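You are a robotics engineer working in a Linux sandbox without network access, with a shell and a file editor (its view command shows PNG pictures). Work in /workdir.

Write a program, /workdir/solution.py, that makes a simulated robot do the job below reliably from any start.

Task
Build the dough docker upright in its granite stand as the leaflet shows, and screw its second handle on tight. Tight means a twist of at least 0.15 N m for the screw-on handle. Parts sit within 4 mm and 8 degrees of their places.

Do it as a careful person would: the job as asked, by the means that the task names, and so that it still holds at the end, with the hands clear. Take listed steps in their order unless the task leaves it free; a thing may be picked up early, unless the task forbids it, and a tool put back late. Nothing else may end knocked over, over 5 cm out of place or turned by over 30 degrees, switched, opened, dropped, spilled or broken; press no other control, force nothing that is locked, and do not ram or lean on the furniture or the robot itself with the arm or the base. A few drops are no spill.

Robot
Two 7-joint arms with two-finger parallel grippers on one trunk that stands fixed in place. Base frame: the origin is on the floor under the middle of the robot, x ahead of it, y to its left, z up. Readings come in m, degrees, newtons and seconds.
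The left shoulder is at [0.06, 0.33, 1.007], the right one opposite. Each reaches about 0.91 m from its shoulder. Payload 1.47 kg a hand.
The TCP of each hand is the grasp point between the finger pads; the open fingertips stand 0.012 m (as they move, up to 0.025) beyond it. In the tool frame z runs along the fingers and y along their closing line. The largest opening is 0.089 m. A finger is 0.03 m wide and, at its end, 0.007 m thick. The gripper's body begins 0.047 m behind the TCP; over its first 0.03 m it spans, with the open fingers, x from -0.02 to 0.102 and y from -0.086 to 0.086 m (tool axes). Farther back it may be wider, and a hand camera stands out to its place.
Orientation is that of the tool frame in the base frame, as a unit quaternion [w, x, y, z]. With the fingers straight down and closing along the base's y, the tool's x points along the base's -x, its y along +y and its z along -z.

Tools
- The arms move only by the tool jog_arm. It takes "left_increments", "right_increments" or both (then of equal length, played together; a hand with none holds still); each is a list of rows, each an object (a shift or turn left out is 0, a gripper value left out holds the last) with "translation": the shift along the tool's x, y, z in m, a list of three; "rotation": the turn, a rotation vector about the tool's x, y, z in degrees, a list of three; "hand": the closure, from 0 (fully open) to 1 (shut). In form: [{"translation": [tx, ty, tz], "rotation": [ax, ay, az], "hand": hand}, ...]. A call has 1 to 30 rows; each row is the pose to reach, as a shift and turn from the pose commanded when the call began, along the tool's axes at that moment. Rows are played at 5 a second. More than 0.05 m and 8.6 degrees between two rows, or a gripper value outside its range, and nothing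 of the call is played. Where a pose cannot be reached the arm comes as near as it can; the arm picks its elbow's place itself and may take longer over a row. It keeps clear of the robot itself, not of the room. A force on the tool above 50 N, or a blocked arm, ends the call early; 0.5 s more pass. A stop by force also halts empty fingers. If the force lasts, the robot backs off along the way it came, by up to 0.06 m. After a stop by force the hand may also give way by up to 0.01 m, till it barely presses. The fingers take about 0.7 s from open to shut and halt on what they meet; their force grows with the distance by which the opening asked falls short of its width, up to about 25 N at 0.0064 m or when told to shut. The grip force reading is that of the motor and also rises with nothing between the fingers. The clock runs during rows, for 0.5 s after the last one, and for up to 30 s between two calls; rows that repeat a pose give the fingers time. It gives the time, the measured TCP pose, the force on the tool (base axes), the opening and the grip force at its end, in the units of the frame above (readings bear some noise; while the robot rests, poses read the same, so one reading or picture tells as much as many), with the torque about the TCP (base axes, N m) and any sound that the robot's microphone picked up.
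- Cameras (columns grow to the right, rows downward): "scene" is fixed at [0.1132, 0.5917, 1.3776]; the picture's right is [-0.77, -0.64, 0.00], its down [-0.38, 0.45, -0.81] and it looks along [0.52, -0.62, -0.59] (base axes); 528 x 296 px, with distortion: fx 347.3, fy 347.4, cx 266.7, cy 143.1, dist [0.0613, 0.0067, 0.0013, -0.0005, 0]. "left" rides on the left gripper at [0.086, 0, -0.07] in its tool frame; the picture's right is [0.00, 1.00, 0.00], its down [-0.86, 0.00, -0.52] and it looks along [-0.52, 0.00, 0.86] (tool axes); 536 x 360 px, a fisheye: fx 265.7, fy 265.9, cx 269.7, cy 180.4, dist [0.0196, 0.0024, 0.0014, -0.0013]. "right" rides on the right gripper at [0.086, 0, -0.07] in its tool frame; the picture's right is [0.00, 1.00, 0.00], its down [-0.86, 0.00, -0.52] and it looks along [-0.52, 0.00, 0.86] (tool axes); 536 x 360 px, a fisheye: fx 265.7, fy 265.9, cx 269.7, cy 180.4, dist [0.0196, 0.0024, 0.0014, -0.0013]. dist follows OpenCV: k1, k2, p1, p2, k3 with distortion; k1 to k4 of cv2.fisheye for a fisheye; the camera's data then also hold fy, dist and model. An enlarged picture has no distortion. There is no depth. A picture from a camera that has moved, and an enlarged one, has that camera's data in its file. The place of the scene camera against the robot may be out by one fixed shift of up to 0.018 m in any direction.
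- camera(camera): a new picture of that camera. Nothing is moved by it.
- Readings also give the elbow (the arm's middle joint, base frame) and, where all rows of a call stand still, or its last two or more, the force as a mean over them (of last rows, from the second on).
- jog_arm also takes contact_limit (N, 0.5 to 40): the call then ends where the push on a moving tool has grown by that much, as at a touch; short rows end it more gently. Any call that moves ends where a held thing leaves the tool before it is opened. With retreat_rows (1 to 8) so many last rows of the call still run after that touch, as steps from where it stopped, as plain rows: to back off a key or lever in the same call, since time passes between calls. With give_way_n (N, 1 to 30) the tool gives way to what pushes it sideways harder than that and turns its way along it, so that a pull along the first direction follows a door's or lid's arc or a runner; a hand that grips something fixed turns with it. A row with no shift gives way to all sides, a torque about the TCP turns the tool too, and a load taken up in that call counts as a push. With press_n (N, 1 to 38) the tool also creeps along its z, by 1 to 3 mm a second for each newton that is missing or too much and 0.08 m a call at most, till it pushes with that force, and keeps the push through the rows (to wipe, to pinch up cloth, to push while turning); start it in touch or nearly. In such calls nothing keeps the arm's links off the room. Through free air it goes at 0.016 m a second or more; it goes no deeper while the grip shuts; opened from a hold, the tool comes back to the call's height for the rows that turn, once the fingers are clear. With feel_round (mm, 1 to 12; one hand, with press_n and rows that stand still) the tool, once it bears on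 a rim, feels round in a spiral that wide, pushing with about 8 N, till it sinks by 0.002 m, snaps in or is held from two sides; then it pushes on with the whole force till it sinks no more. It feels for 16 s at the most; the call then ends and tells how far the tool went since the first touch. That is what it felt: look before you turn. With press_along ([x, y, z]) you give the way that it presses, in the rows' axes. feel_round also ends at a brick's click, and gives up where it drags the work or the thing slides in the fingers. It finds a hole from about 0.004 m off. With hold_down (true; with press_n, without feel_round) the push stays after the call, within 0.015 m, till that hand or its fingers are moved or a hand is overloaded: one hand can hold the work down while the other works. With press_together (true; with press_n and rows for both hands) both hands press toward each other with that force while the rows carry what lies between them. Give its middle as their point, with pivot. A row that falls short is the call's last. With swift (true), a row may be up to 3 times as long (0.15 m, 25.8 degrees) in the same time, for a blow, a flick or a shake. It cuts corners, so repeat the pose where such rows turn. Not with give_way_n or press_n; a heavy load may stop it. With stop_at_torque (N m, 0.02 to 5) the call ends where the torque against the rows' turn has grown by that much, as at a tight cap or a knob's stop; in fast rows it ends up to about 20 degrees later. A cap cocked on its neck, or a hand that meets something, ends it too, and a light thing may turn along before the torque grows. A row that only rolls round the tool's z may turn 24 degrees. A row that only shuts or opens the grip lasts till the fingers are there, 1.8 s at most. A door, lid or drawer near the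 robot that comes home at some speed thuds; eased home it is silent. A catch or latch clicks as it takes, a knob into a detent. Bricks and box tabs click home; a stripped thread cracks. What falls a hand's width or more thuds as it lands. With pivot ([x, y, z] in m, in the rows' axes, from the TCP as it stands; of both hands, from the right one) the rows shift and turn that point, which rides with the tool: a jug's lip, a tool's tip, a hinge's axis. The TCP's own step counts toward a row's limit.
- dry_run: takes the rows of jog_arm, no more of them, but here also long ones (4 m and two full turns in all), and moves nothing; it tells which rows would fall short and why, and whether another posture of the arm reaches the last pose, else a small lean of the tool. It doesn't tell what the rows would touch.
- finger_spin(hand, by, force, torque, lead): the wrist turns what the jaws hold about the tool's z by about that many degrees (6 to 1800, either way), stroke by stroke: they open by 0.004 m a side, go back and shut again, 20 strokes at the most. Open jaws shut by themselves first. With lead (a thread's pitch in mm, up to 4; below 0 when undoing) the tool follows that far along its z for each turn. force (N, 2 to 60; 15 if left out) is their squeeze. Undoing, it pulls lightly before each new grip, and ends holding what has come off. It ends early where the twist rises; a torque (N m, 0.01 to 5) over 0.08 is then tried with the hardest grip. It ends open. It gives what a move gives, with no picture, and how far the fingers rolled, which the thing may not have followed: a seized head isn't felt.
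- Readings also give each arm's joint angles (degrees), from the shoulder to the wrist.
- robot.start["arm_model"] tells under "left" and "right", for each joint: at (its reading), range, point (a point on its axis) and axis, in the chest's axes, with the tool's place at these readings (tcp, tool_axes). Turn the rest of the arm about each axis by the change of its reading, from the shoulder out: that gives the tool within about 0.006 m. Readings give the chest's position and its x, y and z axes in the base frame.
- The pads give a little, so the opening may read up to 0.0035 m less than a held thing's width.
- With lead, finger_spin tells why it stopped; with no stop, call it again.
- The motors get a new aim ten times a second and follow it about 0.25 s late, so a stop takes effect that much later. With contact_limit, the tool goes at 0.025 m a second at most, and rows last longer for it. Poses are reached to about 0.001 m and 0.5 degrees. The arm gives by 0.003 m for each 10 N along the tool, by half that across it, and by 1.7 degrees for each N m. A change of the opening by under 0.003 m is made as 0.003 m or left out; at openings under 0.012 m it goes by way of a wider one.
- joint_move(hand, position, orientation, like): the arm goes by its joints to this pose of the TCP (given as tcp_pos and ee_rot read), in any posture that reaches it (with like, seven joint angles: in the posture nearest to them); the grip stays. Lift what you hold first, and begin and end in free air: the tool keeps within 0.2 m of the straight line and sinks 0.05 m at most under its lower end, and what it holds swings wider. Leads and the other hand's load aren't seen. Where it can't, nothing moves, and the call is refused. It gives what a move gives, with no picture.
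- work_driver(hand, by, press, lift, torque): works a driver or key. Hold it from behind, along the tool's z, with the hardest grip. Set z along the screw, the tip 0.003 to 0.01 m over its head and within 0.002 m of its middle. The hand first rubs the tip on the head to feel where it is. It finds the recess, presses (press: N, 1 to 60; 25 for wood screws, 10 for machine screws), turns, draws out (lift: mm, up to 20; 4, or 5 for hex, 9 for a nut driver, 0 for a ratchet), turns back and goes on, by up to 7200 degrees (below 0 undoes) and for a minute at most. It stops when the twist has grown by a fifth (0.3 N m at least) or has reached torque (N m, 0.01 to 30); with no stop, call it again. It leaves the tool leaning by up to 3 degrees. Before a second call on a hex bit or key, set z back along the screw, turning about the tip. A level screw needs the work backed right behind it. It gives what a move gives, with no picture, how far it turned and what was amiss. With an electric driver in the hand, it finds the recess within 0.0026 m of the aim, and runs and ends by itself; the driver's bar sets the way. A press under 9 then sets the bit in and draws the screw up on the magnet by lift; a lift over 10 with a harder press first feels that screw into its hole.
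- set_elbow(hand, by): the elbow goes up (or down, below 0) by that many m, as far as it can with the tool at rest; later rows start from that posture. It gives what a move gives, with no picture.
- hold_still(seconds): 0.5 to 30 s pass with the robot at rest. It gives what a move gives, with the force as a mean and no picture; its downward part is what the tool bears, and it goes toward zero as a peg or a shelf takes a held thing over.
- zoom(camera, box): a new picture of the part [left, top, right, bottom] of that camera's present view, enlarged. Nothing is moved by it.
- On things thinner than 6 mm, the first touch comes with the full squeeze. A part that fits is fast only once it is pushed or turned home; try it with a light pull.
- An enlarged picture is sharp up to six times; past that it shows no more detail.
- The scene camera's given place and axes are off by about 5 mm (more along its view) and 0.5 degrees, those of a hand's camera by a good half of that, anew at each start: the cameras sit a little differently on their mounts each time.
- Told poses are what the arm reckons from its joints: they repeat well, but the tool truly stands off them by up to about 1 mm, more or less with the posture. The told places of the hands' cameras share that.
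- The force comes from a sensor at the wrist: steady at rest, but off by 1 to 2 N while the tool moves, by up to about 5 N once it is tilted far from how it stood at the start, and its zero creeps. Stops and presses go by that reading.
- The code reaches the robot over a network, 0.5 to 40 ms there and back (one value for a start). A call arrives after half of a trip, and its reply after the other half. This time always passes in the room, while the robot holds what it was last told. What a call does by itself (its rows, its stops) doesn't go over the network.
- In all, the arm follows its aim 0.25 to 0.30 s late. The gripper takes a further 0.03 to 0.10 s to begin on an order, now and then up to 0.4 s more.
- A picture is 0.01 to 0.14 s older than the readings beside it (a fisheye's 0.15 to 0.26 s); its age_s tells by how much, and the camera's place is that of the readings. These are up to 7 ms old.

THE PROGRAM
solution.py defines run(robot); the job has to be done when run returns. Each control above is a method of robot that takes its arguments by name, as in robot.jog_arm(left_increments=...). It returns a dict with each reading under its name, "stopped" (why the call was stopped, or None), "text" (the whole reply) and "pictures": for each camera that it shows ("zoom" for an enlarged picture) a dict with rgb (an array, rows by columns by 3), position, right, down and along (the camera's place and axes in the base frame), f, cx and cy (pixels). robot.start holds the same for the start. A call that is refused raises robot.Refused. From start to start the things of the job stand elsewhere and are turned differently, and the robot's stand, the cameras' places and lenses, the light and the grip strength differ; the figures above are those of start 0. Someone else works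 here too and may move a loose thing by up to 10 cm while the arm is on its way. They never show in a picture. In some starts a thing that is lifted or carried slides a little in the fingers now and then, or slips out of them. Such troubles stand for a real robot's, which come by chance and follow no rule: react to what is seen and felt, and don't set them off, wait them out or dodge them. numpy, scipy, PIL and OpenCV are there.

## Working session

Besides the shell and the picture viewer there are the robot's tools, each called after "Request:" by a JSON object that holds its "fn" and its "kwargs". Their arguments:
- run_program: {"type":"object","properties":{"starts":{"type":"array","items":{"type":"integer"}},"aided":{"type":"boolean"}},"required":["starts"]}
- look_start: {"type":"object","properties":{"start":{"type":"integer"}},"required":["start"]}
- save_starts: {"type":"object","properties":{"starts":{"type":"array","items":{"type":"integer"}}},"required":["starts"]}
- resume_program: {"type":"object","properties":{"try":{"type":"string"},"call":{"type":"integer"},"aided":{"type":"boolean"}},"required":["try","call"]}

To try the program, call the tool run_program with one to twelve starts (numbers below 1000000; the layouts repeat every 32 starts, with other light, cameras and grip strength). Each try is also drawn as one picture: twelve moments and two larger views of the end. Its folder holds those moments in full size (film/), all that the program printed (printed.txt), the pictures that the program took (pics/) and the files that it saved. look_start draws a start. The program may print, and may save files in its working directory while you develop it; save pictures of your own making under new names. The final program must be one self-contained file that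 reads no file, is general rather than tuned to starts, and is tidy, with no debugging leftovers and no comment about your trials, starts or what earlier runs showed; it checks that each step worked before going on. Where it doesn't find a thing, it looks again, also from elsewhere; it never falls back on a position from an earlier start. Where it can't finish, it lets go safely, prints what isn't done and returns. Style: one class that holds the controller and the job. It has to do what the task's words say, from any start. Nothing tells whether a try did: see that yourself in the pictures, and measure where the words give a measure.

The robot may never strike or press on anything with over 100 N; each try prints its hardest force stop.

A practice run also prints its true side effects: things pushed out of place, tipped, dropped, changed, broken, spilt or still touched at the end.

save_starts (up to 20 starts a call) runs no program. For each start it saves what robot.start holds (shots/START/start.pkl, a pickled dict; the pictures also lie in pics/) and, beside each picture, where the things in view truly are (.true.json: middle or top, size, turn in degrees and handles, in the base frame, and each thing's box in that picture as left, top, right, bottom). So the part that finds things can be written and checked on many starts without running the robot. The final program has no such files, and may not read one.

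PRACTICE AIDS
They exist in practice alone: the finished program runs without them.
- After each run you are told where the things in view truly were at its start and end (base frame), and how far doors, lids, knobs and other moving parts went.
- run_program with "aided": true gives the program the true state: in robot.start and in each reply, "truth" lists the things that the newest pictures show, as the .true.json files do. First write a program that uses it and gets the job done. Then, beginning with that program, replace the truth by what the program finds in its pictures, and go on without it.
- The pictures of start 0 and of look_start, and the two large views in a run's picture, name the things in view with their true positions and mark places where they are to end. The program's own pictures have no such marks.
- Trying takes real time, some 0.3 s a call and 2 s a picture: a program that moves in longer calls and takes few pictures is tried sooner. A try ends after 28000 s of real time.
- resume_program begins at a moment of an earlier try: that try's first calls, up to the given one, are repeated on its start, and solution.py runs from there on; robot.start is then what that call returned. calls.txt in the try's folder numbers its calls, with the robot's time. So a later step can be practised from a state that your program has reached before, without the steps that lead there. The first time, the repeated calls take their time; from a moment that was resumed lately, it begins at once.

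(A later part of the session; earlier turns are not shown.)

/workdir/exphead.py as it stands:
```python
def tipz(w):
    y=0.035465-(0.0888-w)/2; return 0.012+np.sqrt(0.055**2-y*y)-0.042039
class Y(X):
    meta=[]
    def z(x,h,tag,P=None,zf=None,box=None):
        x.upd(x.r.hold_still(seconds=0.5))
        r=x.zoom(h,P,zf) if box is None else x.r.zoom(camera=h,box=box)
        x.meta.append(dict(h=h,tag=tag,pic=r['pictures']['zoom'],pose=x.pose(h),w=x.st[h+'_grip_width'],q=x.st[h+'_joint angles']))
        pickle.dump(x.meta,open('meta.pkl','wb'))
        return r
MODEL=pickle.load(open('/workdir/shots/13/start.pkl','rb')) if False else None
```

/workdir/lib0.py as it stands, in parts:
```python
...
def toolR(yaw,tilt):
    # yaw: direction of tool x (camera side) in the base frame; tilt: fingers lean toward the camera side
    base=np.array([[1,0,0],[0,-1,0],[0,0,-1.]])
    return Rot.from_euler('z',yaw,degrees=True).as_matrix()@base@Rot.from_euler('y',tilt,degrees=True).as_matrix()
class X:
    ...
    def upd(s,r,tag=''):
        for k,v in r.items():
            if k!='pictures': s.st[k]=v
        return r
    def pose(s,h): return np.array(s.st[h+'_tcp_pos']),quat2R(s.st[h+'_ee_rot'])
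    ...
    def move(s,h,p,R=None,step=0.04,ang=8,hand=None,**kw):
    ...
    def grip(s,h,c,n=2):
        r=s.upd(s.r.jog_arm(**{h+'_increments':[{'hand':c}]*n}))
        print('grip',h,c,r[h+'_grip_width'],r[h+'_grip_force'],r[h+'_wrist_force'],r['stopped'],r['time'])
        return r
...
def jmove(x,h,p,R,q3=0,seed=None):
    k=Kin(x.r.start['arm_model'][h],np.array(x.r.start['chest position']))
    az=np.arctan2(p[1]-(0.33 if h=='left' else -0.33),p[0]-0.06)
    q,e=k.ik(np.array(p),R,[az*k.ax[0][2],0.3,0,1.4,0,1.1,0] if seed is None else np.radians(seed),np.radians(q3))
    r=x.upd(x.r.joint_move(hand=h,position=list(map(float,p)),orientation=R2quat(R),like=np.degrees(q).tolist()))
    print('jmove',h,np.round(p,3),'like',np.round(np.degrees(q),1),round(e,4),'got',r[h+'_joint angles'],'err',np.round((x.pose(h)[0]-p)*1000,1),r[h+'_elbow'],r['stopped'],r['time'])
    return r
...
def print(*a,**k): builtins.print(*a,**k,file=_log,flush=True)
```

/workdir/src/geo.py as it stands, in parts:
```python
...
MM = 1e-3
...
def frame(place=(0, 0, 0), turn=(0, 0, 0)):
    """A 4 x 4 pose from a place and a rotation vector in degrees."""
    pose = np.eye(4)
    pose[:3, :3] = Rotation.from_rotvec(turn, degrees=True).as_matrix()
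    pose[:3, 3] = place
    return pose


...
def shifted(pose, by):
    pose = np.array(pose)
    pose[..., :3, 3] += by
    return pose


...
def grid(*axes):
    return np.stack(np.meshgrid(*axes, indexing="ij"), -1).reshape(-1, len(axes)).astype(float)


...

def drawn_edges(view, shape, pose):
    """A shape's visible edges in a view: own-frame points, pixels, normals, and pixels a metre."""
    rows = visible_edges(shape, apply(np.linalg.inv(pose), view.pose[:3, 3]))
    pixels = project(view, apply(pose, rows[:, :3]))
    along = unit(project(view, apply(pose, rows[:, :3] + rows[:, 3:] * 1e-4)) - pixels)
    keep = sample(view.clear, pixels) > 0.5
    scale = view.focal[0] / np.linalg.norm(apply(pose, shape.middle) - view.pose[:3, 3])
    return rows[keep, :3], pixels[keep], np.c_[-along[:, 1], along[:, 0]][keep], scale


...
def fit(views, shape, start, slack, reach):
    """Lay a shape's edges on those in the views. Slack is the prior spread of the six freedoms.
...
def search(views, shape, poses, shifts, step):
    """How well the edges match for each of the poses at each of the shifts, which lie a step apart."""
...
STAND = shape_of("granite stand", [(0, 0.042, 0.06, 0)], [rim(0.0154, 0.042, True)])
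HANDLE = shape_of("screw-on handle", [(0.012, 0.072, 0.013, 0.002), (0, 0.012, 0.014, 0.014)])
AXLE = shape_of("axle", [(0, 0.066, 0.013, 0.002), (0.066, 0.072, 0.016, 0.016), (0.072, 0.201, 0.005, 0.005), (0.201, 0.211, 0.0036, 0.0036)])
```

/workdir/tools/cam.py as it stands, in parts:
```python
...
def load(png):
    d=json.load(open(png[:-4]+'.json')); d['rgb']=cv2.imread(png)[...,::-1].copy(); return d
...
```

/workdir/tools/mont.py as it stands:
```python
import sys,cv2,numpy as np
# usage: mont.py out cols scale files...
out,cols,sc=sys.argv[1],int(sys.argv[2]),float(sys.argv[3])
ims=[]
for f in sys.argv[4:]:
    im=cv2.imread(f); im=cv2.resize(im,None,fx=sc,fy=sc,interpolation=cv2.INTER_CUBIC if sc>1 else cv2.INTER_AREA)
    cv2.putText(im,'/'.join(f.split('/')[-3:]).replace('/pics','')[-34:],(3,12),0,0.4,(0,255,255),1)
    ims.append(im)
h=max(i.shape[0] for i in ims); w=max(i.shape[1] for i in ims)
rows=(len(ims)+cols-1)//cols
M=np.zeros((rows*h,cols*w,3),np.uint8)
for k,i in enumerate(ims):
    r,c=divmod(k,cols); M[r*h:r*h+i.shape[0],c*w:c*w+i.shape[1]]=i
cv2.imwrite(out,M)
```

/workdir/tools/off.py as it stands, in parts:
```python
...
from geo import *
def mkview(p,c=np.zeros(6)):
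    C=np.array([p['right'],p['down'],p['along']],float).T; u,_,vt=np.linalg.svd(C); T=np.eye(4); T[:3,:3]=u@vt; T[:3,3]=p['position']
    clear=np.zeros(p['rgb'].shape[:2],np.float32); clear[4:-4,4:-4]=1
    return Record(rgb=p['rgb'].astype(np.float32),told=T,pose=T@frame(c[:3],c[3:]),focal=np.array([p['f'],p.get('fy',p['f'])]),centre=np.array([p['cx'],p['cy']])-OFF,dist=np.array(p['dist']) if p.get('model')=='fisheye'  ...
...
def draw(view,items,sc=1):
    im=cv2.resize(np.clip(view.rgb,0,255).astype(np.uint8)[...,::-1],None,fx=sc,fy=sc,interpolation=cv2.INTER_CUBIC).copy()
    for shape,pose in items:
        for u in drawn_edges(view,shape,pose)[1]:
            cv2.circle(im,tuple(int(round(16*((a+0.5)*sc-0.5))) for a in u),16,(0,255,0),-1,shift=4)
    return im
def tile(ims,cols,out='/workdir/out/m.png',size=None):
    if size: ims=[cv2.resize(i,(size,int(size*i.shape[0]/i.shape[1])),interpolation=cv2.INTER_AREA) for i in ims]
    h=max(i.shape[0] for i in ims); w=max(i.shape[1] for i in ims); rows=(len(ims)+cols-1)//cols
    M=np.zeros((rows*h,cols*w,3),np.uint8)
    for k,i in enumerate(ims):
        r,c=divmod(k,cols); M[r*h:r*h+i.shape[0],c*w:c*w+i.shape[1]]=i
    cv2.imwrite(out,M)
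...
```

View /workdir/out/m.png

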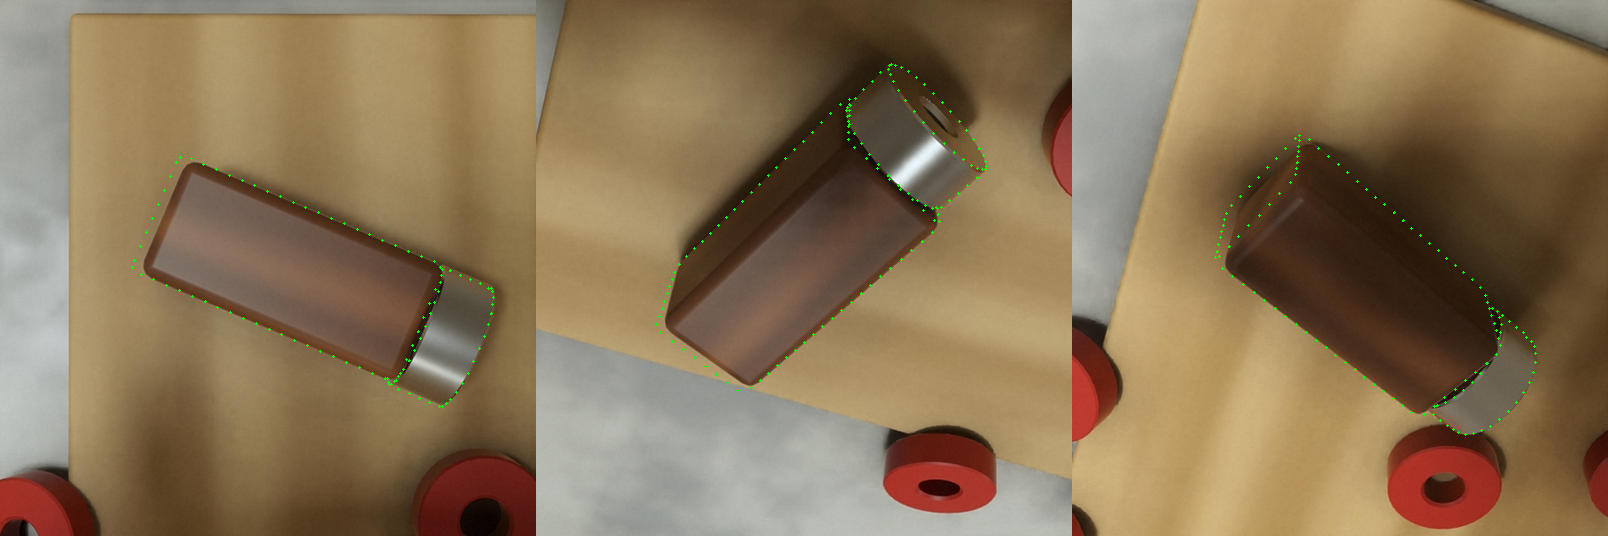

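View /workdir/out/m2.png

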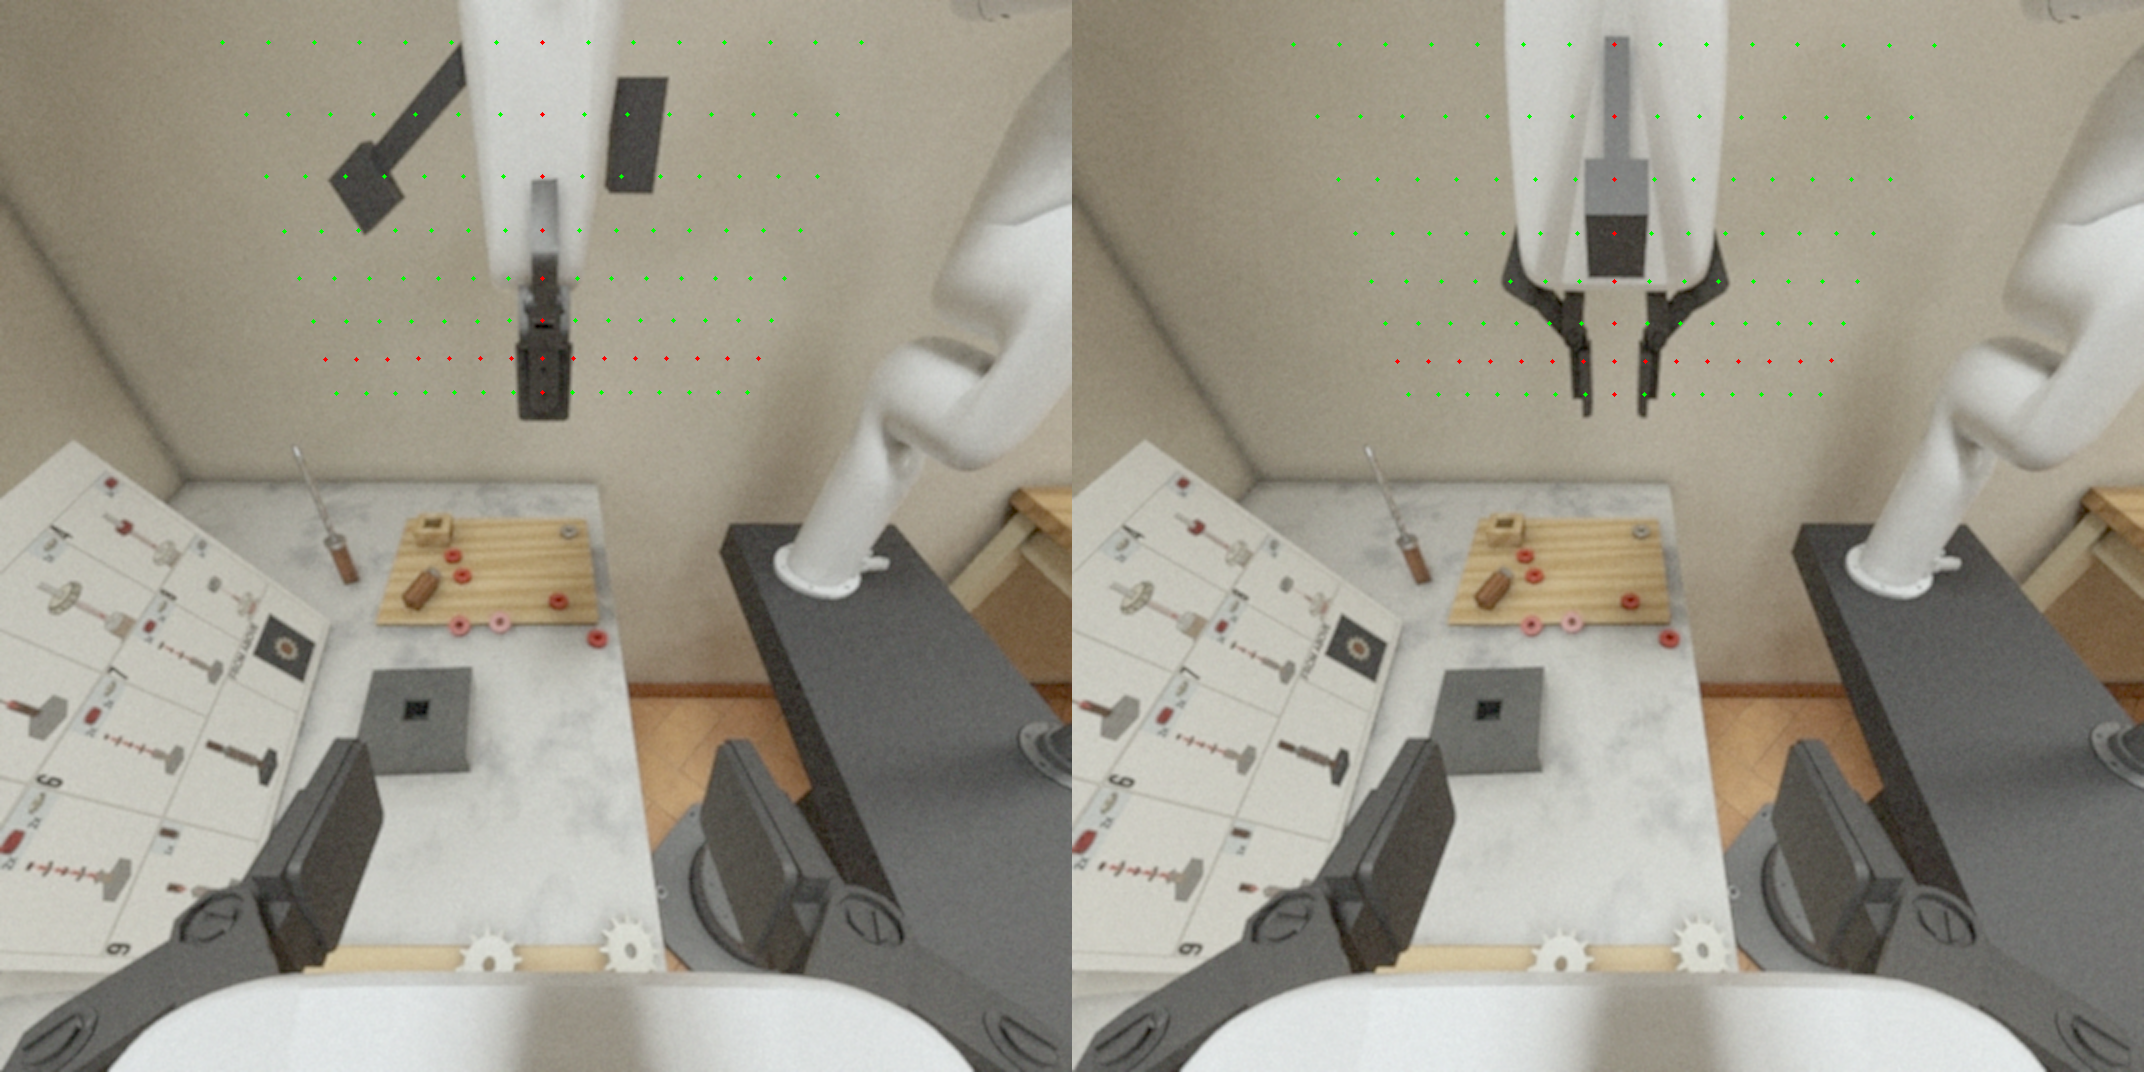

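```bash
cd /workdir && cat > exp3.py <<'EOF'
def run(robot):
    x=Y(robot); z=x.z; h='right'
    d=np.array([0.381,0.924,0]); F=np.array([0.661,-0.2946,0.761])
    R=toolR(67.6,-25); G=F+d*0.050-R@[0,0,0.0135]
    x.grip(h,0.45)
    jmove(x,h,G+[0,0,0.07],R,seed=[0,20,0,100,0,30,-60]); z(h,'pre',box=[190,140,350,300])
    x.move(h,G,R,step=0.02); x.grip(h,1.0,3); z(h,'held',box=[180,150,360,330])
    rel=R.T@(F-G)
    x.move(h,G+[0,0,0.15],R); z(h,'lift',box=[180,150,360,330])
    R=toolR(7,65); P=np.array([0.69,-0.26,0.748]); G=P-R@rel; print(G)
    jmove(x,h,G+[0,0,0.1],R); z(h,'over',box=[180,150,360,330])
    x.move(h,G+[0,0,0.005],R,step=0.02)
    x.move(h,G+[0,0,-0.005],R,step=0.002,contact_limit=3); z(h,'down',box=[180,150,360,330])
    x.grip(h,0.45); x.move(h,G+[-0.03,0,0.08],R); z(h,'up',box=[180,150,360,330])
    R=toolR(7,0); G=P+[0,0,0.068]
    jmove(x,h,G+[0,0,0.06],R); z(h,'pre',box=[180,150,360,330])
    x.move(h,G,R,step=0.02); x.grip(h,1.0,3); z(h,'held',box=[180,150,360,330])
    x.move(h,G+[-0.05,0,0.26],R);  z(h,'lift',box=[180,150,360,330])
    R=toolR(27,0); S=np.array([0.641,-0.038,0.9585+0.068])
    jmove(x,h,S+[0,0,0.025],R); z(h,'over',box=[180,150,360,330])
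    x.move(h,S+[0,0,0.004],R,step=0.02)
    r=x.move(h,S+[0,0,-0.015],R,step=0.002,contact_limit=3); z(h,'on',box=[200,180,340,320])
    x.grip(h,0.5); z(h,'rel',box=[200,180,340,320]); x.upd(robot.hold_still(seconds=3)); z(h,'rel',box=[200,180,340,320])
EOF
cat lib0.py exphead.py exp3.py > solution.py; tail -3 runs/010_start13/calls.txt
```

```text
135 138.0 s jog_arm
136 139.8 s joint_move
137 139.8 s camera
```

Request:
{"fn": "resume_program", "kwargs": {"try": "runs/010_start13", "call": 109, "aided": true}}

```text
start 13: the program ran to its end; ended at 162 s after 45 calls; force stops 0; side effects: none; picture: runs/011_start13/film.png
truly, at the start (base frame, m): granite stand middle [0.641, -0.038, 0.761], turned 93.0 degrees; docker axle middle [0.799, -0.307, 0.845], turned 119.0 degrees; spiked wheel middle [0.424, 0.19, 0.751], turned -90.0 degrees; red spacer middle [0.643, -0.35, 0.752], turned 75.0 degrees; spiked wheel middle [0.428, 0.333, 0.752], turned 1.0 degrees; red spacer middle [0.422, -0.179, 0.744], turned 127.0 degrees; spiked wheel middle [0.439, 0.416, 0.752], turned 1.0 degrees; red spacer middle [0.558, -0.204, 0.751], turned -168.0 degrees; spiked wheel middle [0.544, 0.2, 0.752], turned -52.0 degrees; red spacer middle [0.615, -0.198, 0.75], turned 66.0 degrees; spiked wheel middle [0.561, 0.358, 0.752], turned 179.0 degrees; red spacer middle [0.476, -0.246, 0.752], turned 18.0 degrees; spiked wheel middle [0.622, 0.443, 0.752], turned 83.0 degrees; red spacer middle [0.622, -0.301, 0.752], turned 177.0 degrees; spiked wheel middle [0.715, 0.372, 0.752], turned 34.0 degrees; steel collar middle [0.453, -0.418, 0.752], turned -98.0 degrees
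truly, at the end (base frame, m): granite stand middle [0.641, -0.038, 0.761], turned 93.0 degrees; docker axle middle [0.641, -0.038, 0.853], turned -177.0 degrees; spiked wheel middle [0.424, 0.19, 0.751], turned -90.0 degrees; red spacer middle [0.643, -0.35, 0.752], turned 75.0 degrees; spiked wheel middle [0.423, 0.333, 0.751], turned 0.0 degrees; red spacer middle [0.422, -0.179, 0.744], turned 127.0 degrees; spiked wheel middle [0.439, 0.416, 0.752], turned 1.0 degrees; red spacer middle [0.558, -0.203, 0.751], turned -167.0 degrees; spiked wheel middle [0.544, 0.2, 0.752], turned -52.0 degrees; red spacer middle [0.615, -0.198, 0.75], turned 66.0 degrees; spiked wheel middle [0.629, 0.357, 0.752], turned 179.0 degrees; red spacer middle [0.642, -0.038, 0.827], turned 45.0 degrees; spiked wheel middle [0.747, 0.021, 0.745], turned -49.0 degrees; red spacer middle [0.622, -0.301, 0.752], turned 177.0 degrees; spiked wheel middle [0.715, 0.372, 0.752], turned 34.0 degrees; steel collar middle [0.453, -0.418, 0.752], turned -98.0 degrees
```

Request:
{"fn": "resume_program", "kwargs": {"try": "runs/010_start13", "call": 136, "aided": true}}

```text
start 13: the program ran to its end; ended at 191 s after 45 calls; force stops 0; side effects: none; picture: runs/012_start13/film.png
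truly, at the start (base frame, m): granite stand middle [0.641, -0.038, 0.761], turned 93.0 degrees; docker axle middle [0.799, -0.307, 0.845], turned 119.0 degrees; spiked wheel middle [0.424, 0.19, 0.751], turned -90.0 degrees; red spacer middle [0.643, -0.35, 0.752], turned 75.0 degrees; spiked wheel middle [0.428, 0.333, 0.752], turned 1.0 degrees; red spacer middle [0.422, -0.179, 0.744], turned 127.0 degrees; spiked wheel middle [0.439, 0.416, 0.752], turned 1.0 degrees; red spacer middle [0.558, -0.204, 0.751], turned -168.0 degrees; spiked wheel middle [0.544, 0.2, 0.752], turned -52.0 degrees; red spacer middle [0.615, -0.198, 0.75], turned 66.0 degrees; spiked wheel middle [0.561, 0.358, 0.752], turned 179.0 degrees; red spacer middle [0.476, -0.246, 0.752], turned 18.0 degrees; spiked wheel middle [0.622, 0.443, 0.752], turned 83.0 degrees; red spacer middle [0.622, -0.301, 0.752], turned 177.0 degrees; spiked wheel middle [0.715, 0.372, 0.752], turned 34.0 degrees; steel collar middle [0.453, -0.418, 0.752], turned -98.0 degrees
truly, at the end (base frame, m): granite stand middle [0.641, -0.038, 0.761], turned 93.0 degrees; docker axle middle [0.641, -0.038, 0.853], turned -178.0 degrees; spiked wheel middle [0.424, 0.19, 0.751], turned -90.0 degrees; red spacer middle [0.643, -0.35, 0.752], turned 75.0 degrees; spiked wheel middle [0.423, 0.333, 0.751], turned 0.0 degrees; red spacer middle [0.422, -0.179, 0.744], turned 127.0 degrees; spiked wheel middle [0.439, 0.416, 0.752], turned 1.0 degrees; red spacer middle [0.558, -0.203, 0.751], turned -167.0 degrees; spiked wheel middle [0.543, 0.201, 0.752], turned -56.0 degrees; red spacer middle [0.615, -0.198, 0.75], turned 66.0 degrees; spiked wheel middle [0.629, 0.357, 0.752], turned 179.0 degrees; red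 spacer middle [0.641, -0.038, 0.827], turned 45.0 degrees; spiked wheel middle [0.747, 0.021, 0.744], turned -50.0 degrees; red spacer middle [0.56, 0.168, 0.755], turned 170.0 degrees; spiked wheel middle [0.715, 0.372, 0.752], turned 34.0 degrees; steel collar middle [0.453, -0.418, 0.752], turned -98.0 degrees
```

```bash
cd /workdir && cat runs/012_start13/log.txt | cut -c1-260 | grep -E '^(move|grip|STOP|jmove|\[)' | sed 's/ el \[[^]]*\]//' ; python3 tools/mont.py out/m.png 6 0.55 $(ls runs/012_start13/pics/*zoom*.png | tail -12)
```

```text
grip right 0.45 0.0484 0.1 [-0.1, 0.0, 0.0] None 141.8
jmove right [ 0.682 -0.243  0.843] like [ 15.3  53.4  -0.   57.7 -19.6  85.1 -47.8] 0.0 got [14.9, 53.5, 0.8, 57.6, -20.1, 85.4, -47.6] err [-0.4  0.2 -0. ] [0.3179, -0.2612, 1.139] None 144.1
move right [ 0.6822 -0.2431  0.7732] err [ 0.6 -0.7  2.8] ang 0.1 q [14.6, 58.2, 0.7, 60.1, -20.6, 78.2, -45.4] F [-2.0, -0.3, 4.6] t 146.5
grip right 1.0 0.026 24.8 [-2.2, 1.3, 8.9] None 148.3
move right [ 0.6822 -0.2431  0.9232] err [-0.6 -0.5 -4.5] ang 0.57 q [15.7, 51.9, 0.3, 48.3, -20.2, 95.8, -51.0] F [-0.3, -0.4, -0.5] t 150.8
[ 0.67785692 -0.26149819  0.80367876]
jmove right [ 0.678 -0.261  0.904] like [  5.7  28.3   0.  133.5  -1.6 -46.8   0.5] 0.0 got [5.5, 28.1, 0.2, 133.4, -1.6, -46.2, 0.4] err [ 0.5 -0.2  0.3] [0.243, -0.312, 1.241] None 155.8
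move right [ 0.6779 -0.2615  0.8087] err [-0.3 -0.3  0.1] ang 0.07 q [5.5, 45.6, 0.2, 127.2, -1.4, -57.7, 0.0] F [0.0, -0.3, -1.0] t 158.5
STOP stopped in row 4 (right hand): the force on the tool changed by as much as was asked; the commanded pose now lies on the row's line, as far along as the tool got
move right [ 0.6779 -0.2615  0.7987] err [0.7 0.3 8.6] ang 0.34 q [5.6, 45.7, 0.2, 127.0, -1.3, -57.5, -0.1] F [0.1, -0.2, -0.1] t 159.8
grip right 0.45 0.0491 0.1 [-0.2, -0.2, -0.1] None 162.0
move right [ 0.6479 -0.2615  0.8837] err [-0.7  0.2 -0.4] ang 0.12 q [6.0, 29.0, 0.4, 138.9, -0.5, -52.9, -0.2] F [-0.2, 0.0, 0.2] t 163.2
jmove right [ 0.69  -0.26   0.876] like [ 6.3 36.8  0.  80.3  0.  62.9 -0.7] 0.0 got [5.7, 36.6, 0.8, 80.6, -0.6, 62.6, -0.5] err [-0.2 -0.3  0.8] [0.276, -0.308, 1.211] None 167.2
move right [ 0.69  -0.26   0.816] err [ 0.2  0.3 -0.9] ang 0.37 q [5.8, 41.2, 0.7, 83.4, -0.6, 55.5, 0.1] F [-0.3, -0.1, 0.0] t 169.7
grip right 1.0 0.026 24.9 [-0.4, -0.5, 0.0] None 171.2
move right [ 0.64  -0.26   1.076] err [-0.3  0.  -0.9] ang 0.16 q [6.0, 22.9, 1.2, 69.1, -0.5, 87.9, 0.0] F [-0.2, -0.2, -0.8] t 175.0
jmove right [ 0.641 -0.038  1.051] like [26.7 45.2  0.  37.2  0.  97.6 -0.3] 0.0 got [25.8, 44.7, 2.2, 38.0, -1.6, 97.2, 0.4] err [ 0.  -1.6 -0.1] [0.2781, -0.2221, 1.178] None 178.3
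move right [ 0.641  -0.038   1.0305] err [0.1 1.8 0.6] ang 0.22 q [25.8, 42.3, 2.3, 45.7, -1.7, 92.0, 0.3] F [-0.1, 0.0, -0.9] t 181.1
STOP stopped in row 5 (right hand): the force on the tool changed by as much as was asked; the commanded pose now lies on the row's line, as far along as the tool got
move right [ 0.641  -0.038   1.0115] err [ 0.3  0.9 14.2] ang 0.22 q [25.7, 41.5, 2.4, 47.9, -1.6, 90.6, 0.2] F [-0.1, 0.1, 0.4] t 182.7
grip right 0.5 0.0439 0.0 [-0.2, 0.0, 0.1] None 184.9
```

View /workdir/out/m.png

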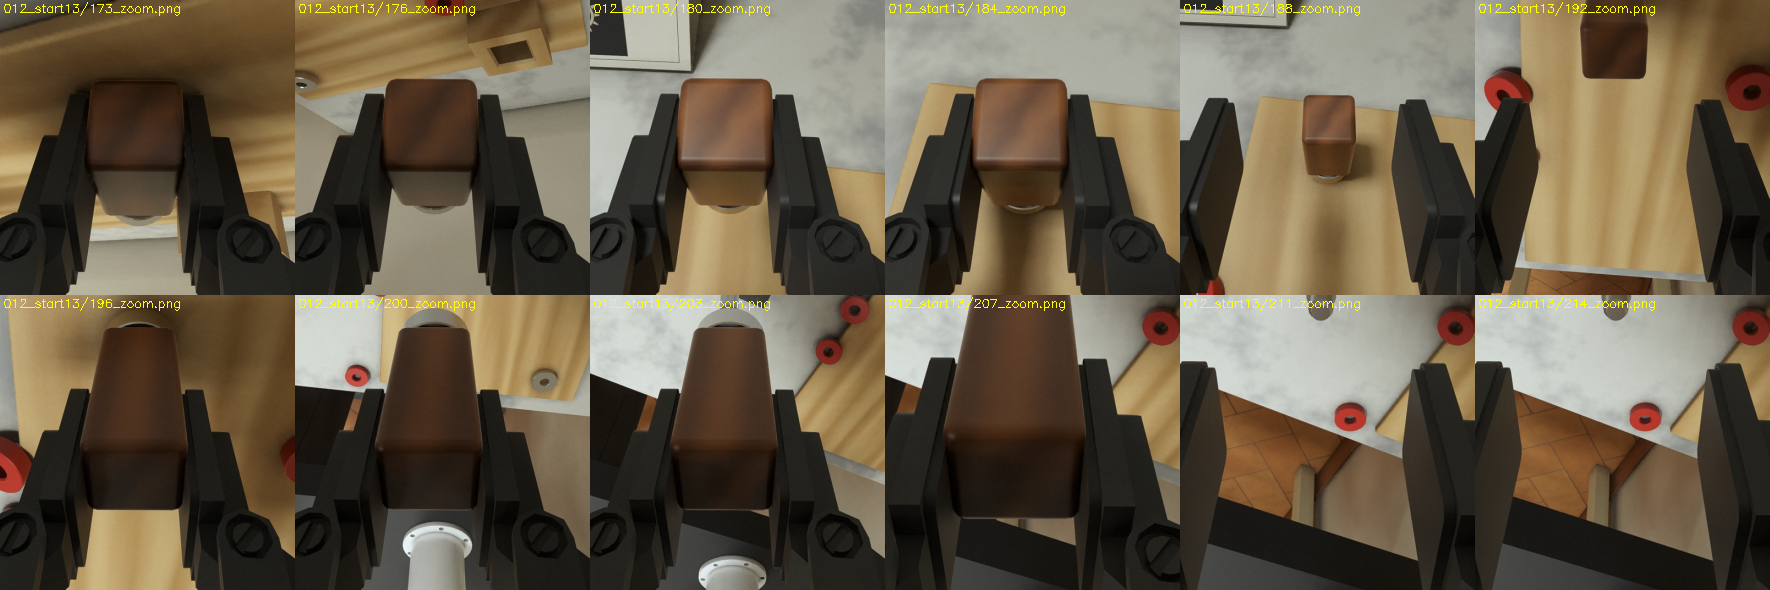

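View /workdir/runs/012_start13/film.png

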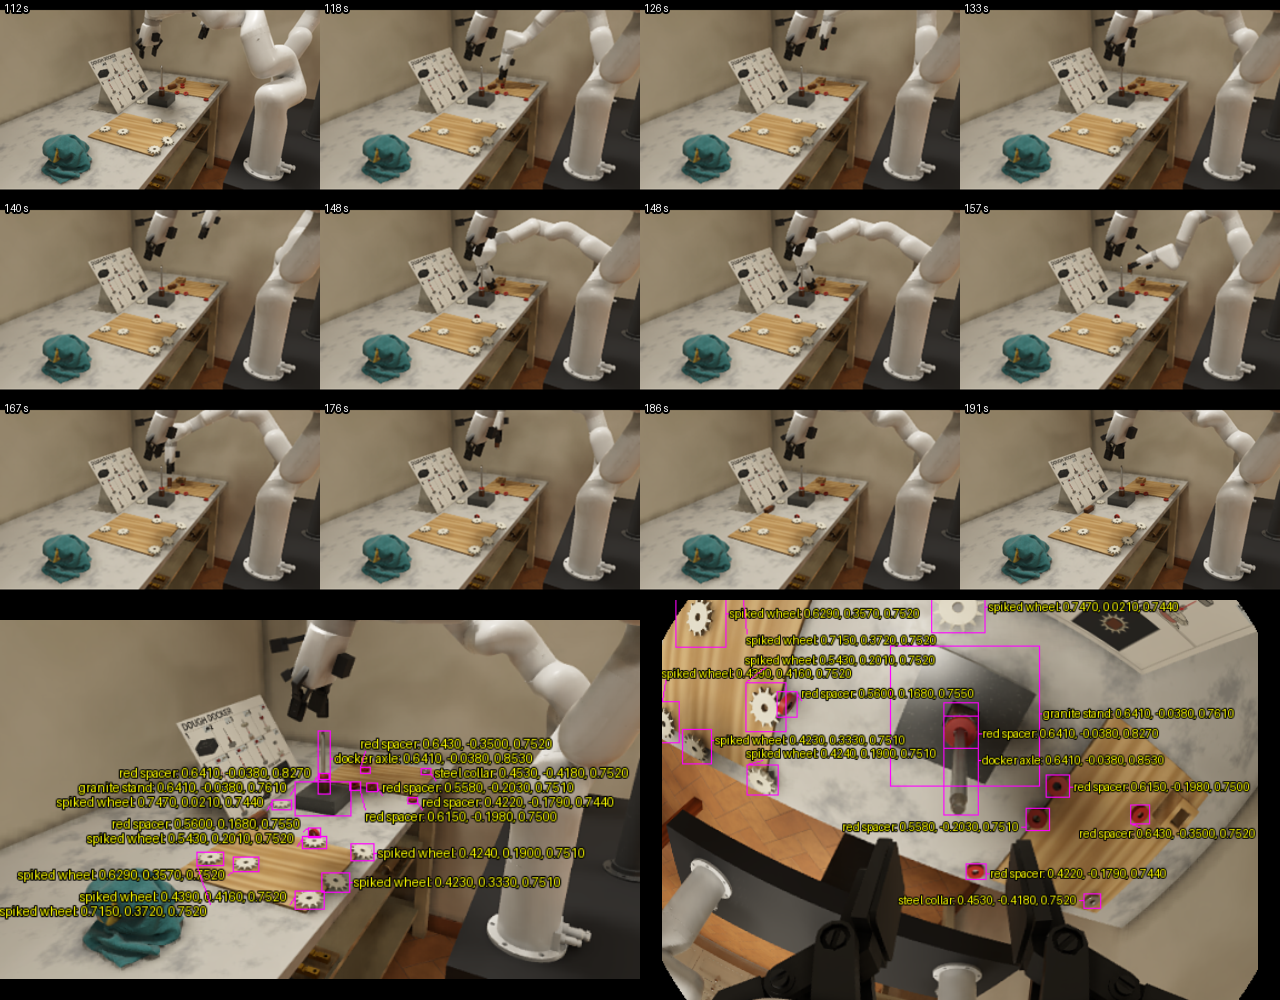

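```bash
cd /workdir && sed -i 's/\[(0.012, 0.072, 0.013, 0.002)/[(0.012, 0.070, 0.013, 0.002)/' src/geo.py && cat > /tmp/h.py <<'EOF'
import os; os.environ['OMP_NUM_THREADS']='1'
import sys; sys.path[:0]=['/workdir/tools']
from off import *
m=pickle.load(open('runs/012_start13/meta.pkl','rb')); cal=pickle.load(open('runs/007_start13/cal.pkl','rb'))
ims=[]
for e in m[6:11]:
    v=mkview(e['pic'],cal['right']); p,R=e['pose']; T=np.eye(4); T[:3,:3]=R; T[:3,3]=p
    H=T@frame([0,0,0.068],(180,0,0))
    if e['tag']=='pre': H=frame([0.69,-0.26,0.748],(0,0,7))
    a=np.arange(-10,11,1)*MM; sf=grid(a,a,[0]); mk=search([v],HANDLE,[H],sf,0.001)
    H,s=fit([v],HANDLE,shifted(H,sf[mk.argmax()]),[.003,.003,.002,1,1,2],0.002)
    rel=np.linalg.inv(T)@H; print(e['tag'],s,(rel[:3,3]*1e3).round(1),rel[:3,2].round(3),H[:3,3].round(4))
    ims.append(draw(v,[(HANDLE,H)]))
tile(ims,5,size=380)
EOF
python3 /tmp/h.py; sed -n 95,140p runs/012_start13/calls.txt | tr '\n' ';'
```

```text
pre 0.48553483634826167 [  5.6  -0.6 130. ] [ 0.003 -0.002 -1.   ] [ 0.6956 -0.259   0.7465]
held 0.6116552915506588 [ 6.3 -0.2 67. ] [-0.001 -0.001 -1.   ] [ 0.6962 -0.2588  0.7484]
lift 0.6894872207162535 [ 6.7 -0.1 67.1] [-0.003 -0.001 -1.   ] [ 0.6464 -0.2591  1.0081]
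over 0.7226493615330017 [ 7.1 -0.2 66.8] [-0.006 -0.    -1.   ] [ 0.6472 -0.0365  0.9843]
on 0.6826667666860208 [ 6.4 -0.5 66.9] [ 0.003  0.001 -1.   ] [ 0.6469 -0.0338  0.9588]
95 98.6 s zoom;96 101.1 s joint_move;97 102.1 s hold_still;98 102.1 s zoom;99 103.9 s jog_arm;100 104.9 s hold_still;101 105.0 s zoom;102 108.0 s jog_arm;103 109.0 s hold_still;104 109.0 s zoom;105 110.2 s jog_arm;106 111.2 s hold_still;107 111.2 s zoom;108 112.6 s jog_arm;109 113.8 s joint_move;110 114.8 s jog_arm;111 117.2 s joint_move;112 118.2 s hold_still;113 118.2 s zoom;114 120.2 s jog_arm;115 121.2 s hold_still;116 121.2 s zoom;117 122.7 s jog_arm;118 123.7 s hold_still;119 123.7 s zoom;120 125.8 s jog_arm;121 126.8 s hold_still;122 126.8 s zoom;123 128.2 s joint_move;124 129.2 s hold_still;125 129.2 s zoom;126 130.5 s jog_arm;127 131.5 s hold_still;128 131.5 s zoom;129 132.8 s jog_arm;130 133.9 s hold_still;131 133.9 s zoom;132 135.1 s jog_arm;133 136.1 s hold_still;134 136.1 s zoom;135 138.2 s jog_arm;136 140.1 s joint_move;137 141.8 s jog_arm;138 144.1 s joint_move;139 145.1 s hold_still;140 145.1 s zoom;
```

View /workdir/out/m.png

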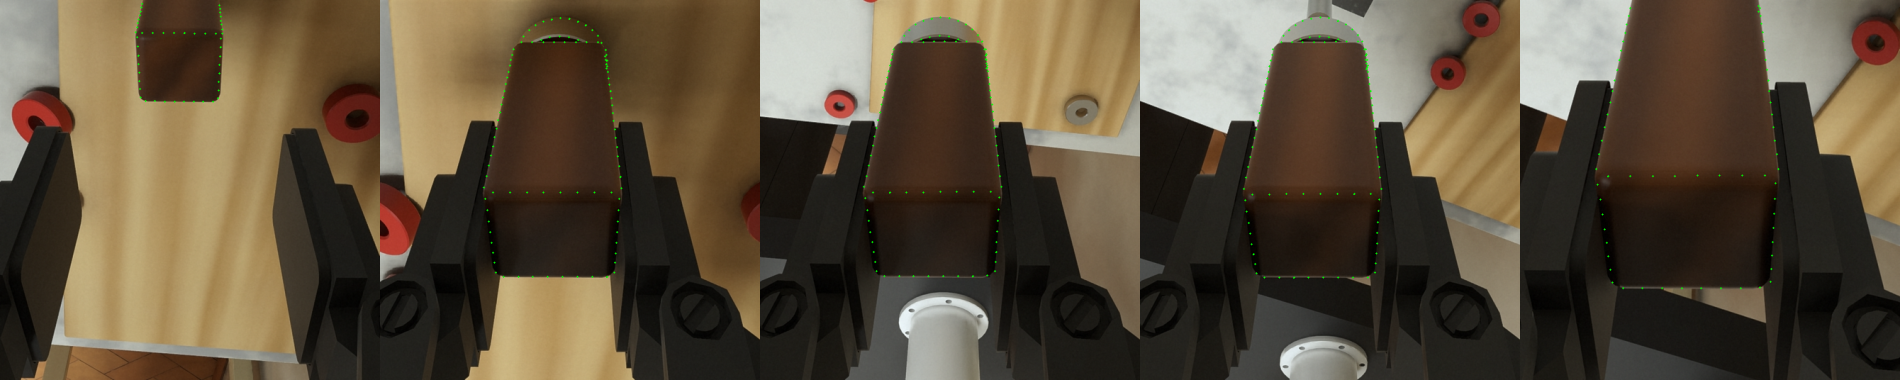

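```bash
cd /workdir && python3 - <<'EOF'
import pickle,numpy as np
c=pickle.load(open('runs/007_start13/cal.pkl','rb'))
s=open('tools/off.py').read()
mk=s[s.index('def mkview'):s.index('def draw')]
open('exphead2.py','w').write(mk+f"CAL={{'right':np.array({c['right'].tolist()})}}\n"+'''
def toolT(x,h):
    p,R=x.pose(h); T=np.eye(4); T[:3,:3]=R; T[:3,3]=p; return T
def seeh(x,h,H,box=[170,130,370,330]):
    v=mkview(x.z(h,'h',box=box)['pictures']['zoom'],CAL[h])
    a=np.arange(-10,11,1)*MM; sf=grid(a,a,[0]); mk=search([v],HANDLE,[H],sf,0.001)
    H,s=fit([v],HANDLE,shifted(H,sf[mk.argmax()]),[.003,.003,.002,1,1,2],0.002); print('seen',H[:3,3].round(4),H[:3,2].round(3),s)
    return H
''')
EOF
cat > exp3.py <<'EOF'
def run(robot):
    x=Y(robot); z=x.z; h='right'
    d=np.array([0.381,0.924,0]); F=np.array([0.661,-0.2946,0.761])
    R=toolR(67.6,-25); G=F+d*0.050-R@[0,0,0.0135]+[0,0,0.007]
    x.grip(h,0.45)
    jmove(x,h,G+[0,0,0.07],R,seed=[0,20,0,100,0,30,-60])
    x.move(h,G,R,step=0.02); x.grip(h,1.0,3)
    rel=R.T@(F-G)
    x.move(h,G+[0,0,0.15],R)
    R=toolR(7,65); P=np.array([0.69,-0.26,0.748]); G=P-R@rel; print(G)
    jmove(x,h,G+[0,0,0.1],R)
    x.move(h,G+[0,0,0.005],R,step=0.02)
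    x.move(h,G+[0,0,-0.005],R,step=0.002,contact_limit=3)
    x.grip(h,0.45); x.move(h,G+[-0.03,0,0.08],R)
    R=toolR(7,0); G=P+[0,0,0.068]
    jmove(x,h,G+[0,0,0.05],R); H=seeh(x,h,frame(P,(0,0,7)),[170,60,370,260]); G[:2]=H[:2,3]
    x.move(h,G,R,step=0.02); x.grip(h,1.0,3)
    x.move(h,G+[-0.05,0,0.26],R)
    R=toolR(27,0); S=np.array([0.641,-0.038,0.9585+0.068])
    jmove(x,h,S+[0,0,0.02],R); T=toolT(x,h); H=seeh(x,h,T@frame([0,0,0.068],(180,0,0))); S[:2]-=(H-T)[:2,3]
    x.move(h,S+[0,0,0.004],R,step=0.02)
    r=x.move(h,S+[0,0,-0.015],R,step=0.002,contact_limit=3); z(h,'on',box=[170,130,370,330])
    r=x.upd(robot.jog_arm(right_increments=[{}]*6,press_n=5)); print('press',r['right_tcp_pos'],r['right_wrist_force'],r['text'][-200:])
    for k in range(4):
        r=x.upd(robot.jog_arm(right_increments=[{'rotation':[0,0,8*(i+1)]} for i in range(5)],press_n=5)); print('turn',r['right_tcp_pos'],r['right_wrist_force'],r['right_torque'],r['right_joint angles'],r['stopped'])
    z(h,'on',box=[170,130,370,330])
    r=x.upd(robot.jog_arm(right_increments=[{'translation':[0,0,-0.001*(i+1)]} for i in range(6)],contact_limit=4)); print('pull',r['right_tcp_pos'],r['right_wrist_force'],r['stopped'])
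EOF
cat src/geo.py lib0.py exphead.py exphead2.py exp3.py > solution.py
```

```text
(no output)
```

Request:
{"fn": "resume_program", "kwargs": {"try": "runs/009_start13", "call": 27, "aided": true}}

```text
start 13: the program ran to its end; ended at 75 s after 31 calls; force stops 0; side effects: docker handle is still touched; picture: runs/013_start13/film.png
truly, at the start (base frame, m): granite stand middle [0.641, -0.038, 0.761], turned 93.0 degrees; docker axle middle [0.799, -0.307, 0.845], turned 119.0 degrees; spiked wheel middle [0.424, 0.19, 0.751], turned -90.0 degrees; red spacer middle [0.643, -0.35, 0.752], turned 75.0 degrees; spiked wheel middle [0.428, 0.333, 0.752], turned 1.0 degrees; red spacer middle [0.422, -0.179, 0.744], turned 127.0 degrees; spiked wheel middle [0.439, 0.416, 0.752], turned 1.0 degrees; red spacer middle [0.558, -0.204, 0.751], turned -168.0 degrees; spiked wheel middle [0.544, 0.2, 0.752], turned -52.0 degrees; red spacer middle [0.615, -0.198, 0.75], turned 66.0 degrees; spiked wheel middle [0.561, 0.358, 0.752], turned 179.0 degrees; red spacer middle [0.476, -0.246, 0.752], turned 18.0 degrees; spiked wheel middle [0.622, 0.443, 0.752], turned 83.0 degrees; red spacer middle [0.622, -0.301, 0.752], turned 177.0 degrees; spiked wheel middle [0.715, 0.372, 0.752], turned 34.0 degrees; steel collar middle [0.453, -0.418, 0.752], turned -98.0 degrees
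truly, at the end (base frame, m): granite stand middle [0.641, -0.038, 0.761], turned 93.0 degrees; docker axle middle [0.64, -0.039, 0.854], turned -180.0 degrees; spiked wheel middle [0.424, 0.19, 0.751], turned -90.0 degrees; red spacer middle [0.643, -0.35, 0.752], turned 75.0 degrees; spiked wheel middle [0.428, 0.333, 0.752], turned 1.0 degrees; red spacer middle [0.422, -0.179, 0.744], turned 127.0 degrees; spiked wheel middle [0.439, 0.416, 0.752], turned 1.0 degrees; red spacer middle [0.558, -0.204, 0.751], turned -168.0 degrees; spiked wheel middle [0.544, 0.2, 0.752], turned -52.0 degrees; red spacer middle [0.615, -0.198, 0.75], turned 66.0 degrees; spiked wheel middle [0.561, 0.358, 0.752], turned 179.0 degrees; red spacer middle [0.476, -0.246, 0.752], turned 18.0 degrees; spiked wheel middle [0.622, 0.443, 0.752], turned 83.0 degrees; red spacer middle [0.622, -0.301, 0.752], turned 177.0 degrees; spiked wheel middle [0.715, 0.372, 0.752], turned 34.0 degrees; steel collar middle [0.453, -0.418, 0.752], turned -98.0 degrees
```

```bash
cd /workdir && cat runs/013_start13/log.txt | cut -c1-260 | grep -E '^(move|grip|STOP|jmove|\[|seen|press|turn|pull)' | sed 's/ el \[[^]]*\]//' | tail -18; tail -14 runs/013_start13/calls.txt | tr '\n' ';'; python3 tools/mont.py out/m.png 4 0.7 $(ls runs/013_start13/pics/*zoom*.png | tail -4)
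```

```text
grip right 0.45 0.0491 0.1 [-0.1, -0.1, -0.1] None 47.7
move right [ 0.6409 -0.2624  0.8837] err [ 0.4  0.2 -0.1] ang 0.59 q [5.1, 28.2, 1.3, 140.2, -0.7, -53.0, -0.1] F [0.3, -0.2, 0.3] t 48.8
jmove right [ 0.69  -0.26   0.866] like [ 6.3 37.4  0.  81.   0.  61.6 -0.7] 0.0 got [5.8, 37.4, 0.7, 81.1, -0.4, 61.5, -0.6] err [ 0.2 -0.1  0.2] [0.2778, -0.3072, 1.2079] None 51.8
seen [ 0.6878 -0.2597  0.747 ] [-0.  0.  1.] 0.5656786711455748
move right [ 0.6878 -0.2597  0.816 ] err [-0.8  0.2 -0.1] ang 0.28 q [5.8, 40.4, 0.7, 84.7, -0.5, 54.8, -0.5] F [-0.1, -0.2, 0.2] t 54.1
grip right 1.0 0.026 24.5 [-0.5, -0.3, 0.1] None 55.7
move right [ 0.6378 -0.2597  1.076 ] err [-0.6  0.7 -0.2] ang 0.25 q [6.2, 22.3, 1.1, 69.9, -0.4, 87.7, 0.0] F [-0.1, -0.1, -0.5] t 57.8
jmove right [ 0.641 -0.038  1.046] like [26.7 44.   0.  40.1  0.  95.9 -0.3] 0.0 got [26.4, 44.7, 1.0, 39.0, -0.8, 96.6, -0.2] err [-0.2  0.4 -0.1] [0.278, -0.2211, 1.1781] None 59.1
seen [ 0.6427 -0.0375  0.9784] [-0.005  0.007  1.   ] 0.6533454325833712
move right [ 0.6391 -0.0381  1.0305] err [-0.1 -0.1  0.4] ang 0.52 q [26.0, 40.2, 1.2, 49.3, -0.4, 90.2, -0.1] F [0.0, -0.4, -0.9] t 61.2
STOP stopped in row 6 (right hand): the force on the tool changed by as much as was asked; the commanded pose now lies on the row's line, as far along as the tool got
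move right [ 0.6391 -0.0381  1.0115] err [ 0.  -0.5 13.5] ang 0.26 q [26.0, 39.8, 1.2, 50.9, -0.6, 89.1, -0.1] F [-0.1, -0.3, 0.2] t 62.9
press [0.639, -0.0387, 1.025] [-0.5, -0.4, 4.0] w: [0.264, -0.229, 1.199]
turn [0.6394, -0.037, 1.0249] [-0.1, 0.1, 4.3] [0.04, -0.07, 0.02] [29.1, 40.3, -4.8, 50.2, 3.3, 89.4, 38.4] None
turn [0.6395, -0.038, 1.0249] [0.2, 0.5, 4.1] [0.15, -0.14, 0.02] [32.1, 40.0, -10.7, 51.2, 7.1, 88.9, 76.6] None
turn [0.6392, -0.0378, 1.0248] [0.4, 0.4, 4.3] [0.05, -0.13, 0.01] [35.3, 40.0, -16.8, 52.1, 10.8, 88.5, 115.2] None
turn [0.6396, -0.0379, 1.0247] [0.9, 0.4, 4.3] [0.09, -0.13, 0.02] [38.3, 40.8, -22.7, 51.8, 14.7, 89.0, 153.6] None
pull [0.6396, -0.0375, 1.0256] [0.5, 0.2, -2.4] None
45 60.2 s hold_still;46 60.2 s zoom;47 61.2 s jog_arm;48 62.9 s jog_arm;49 63.9 s hold_still;50 63.9 s zoom;51 65.7 s jog_arm;52 67.3 s jog_arm;53 68.8 s jog_arm;54 70.5 s jog_arm;55 72.0 s jog_arm;56 73.0 s hold_still;57 73.0 s zoom;58 74.8 s jog_arm;
```

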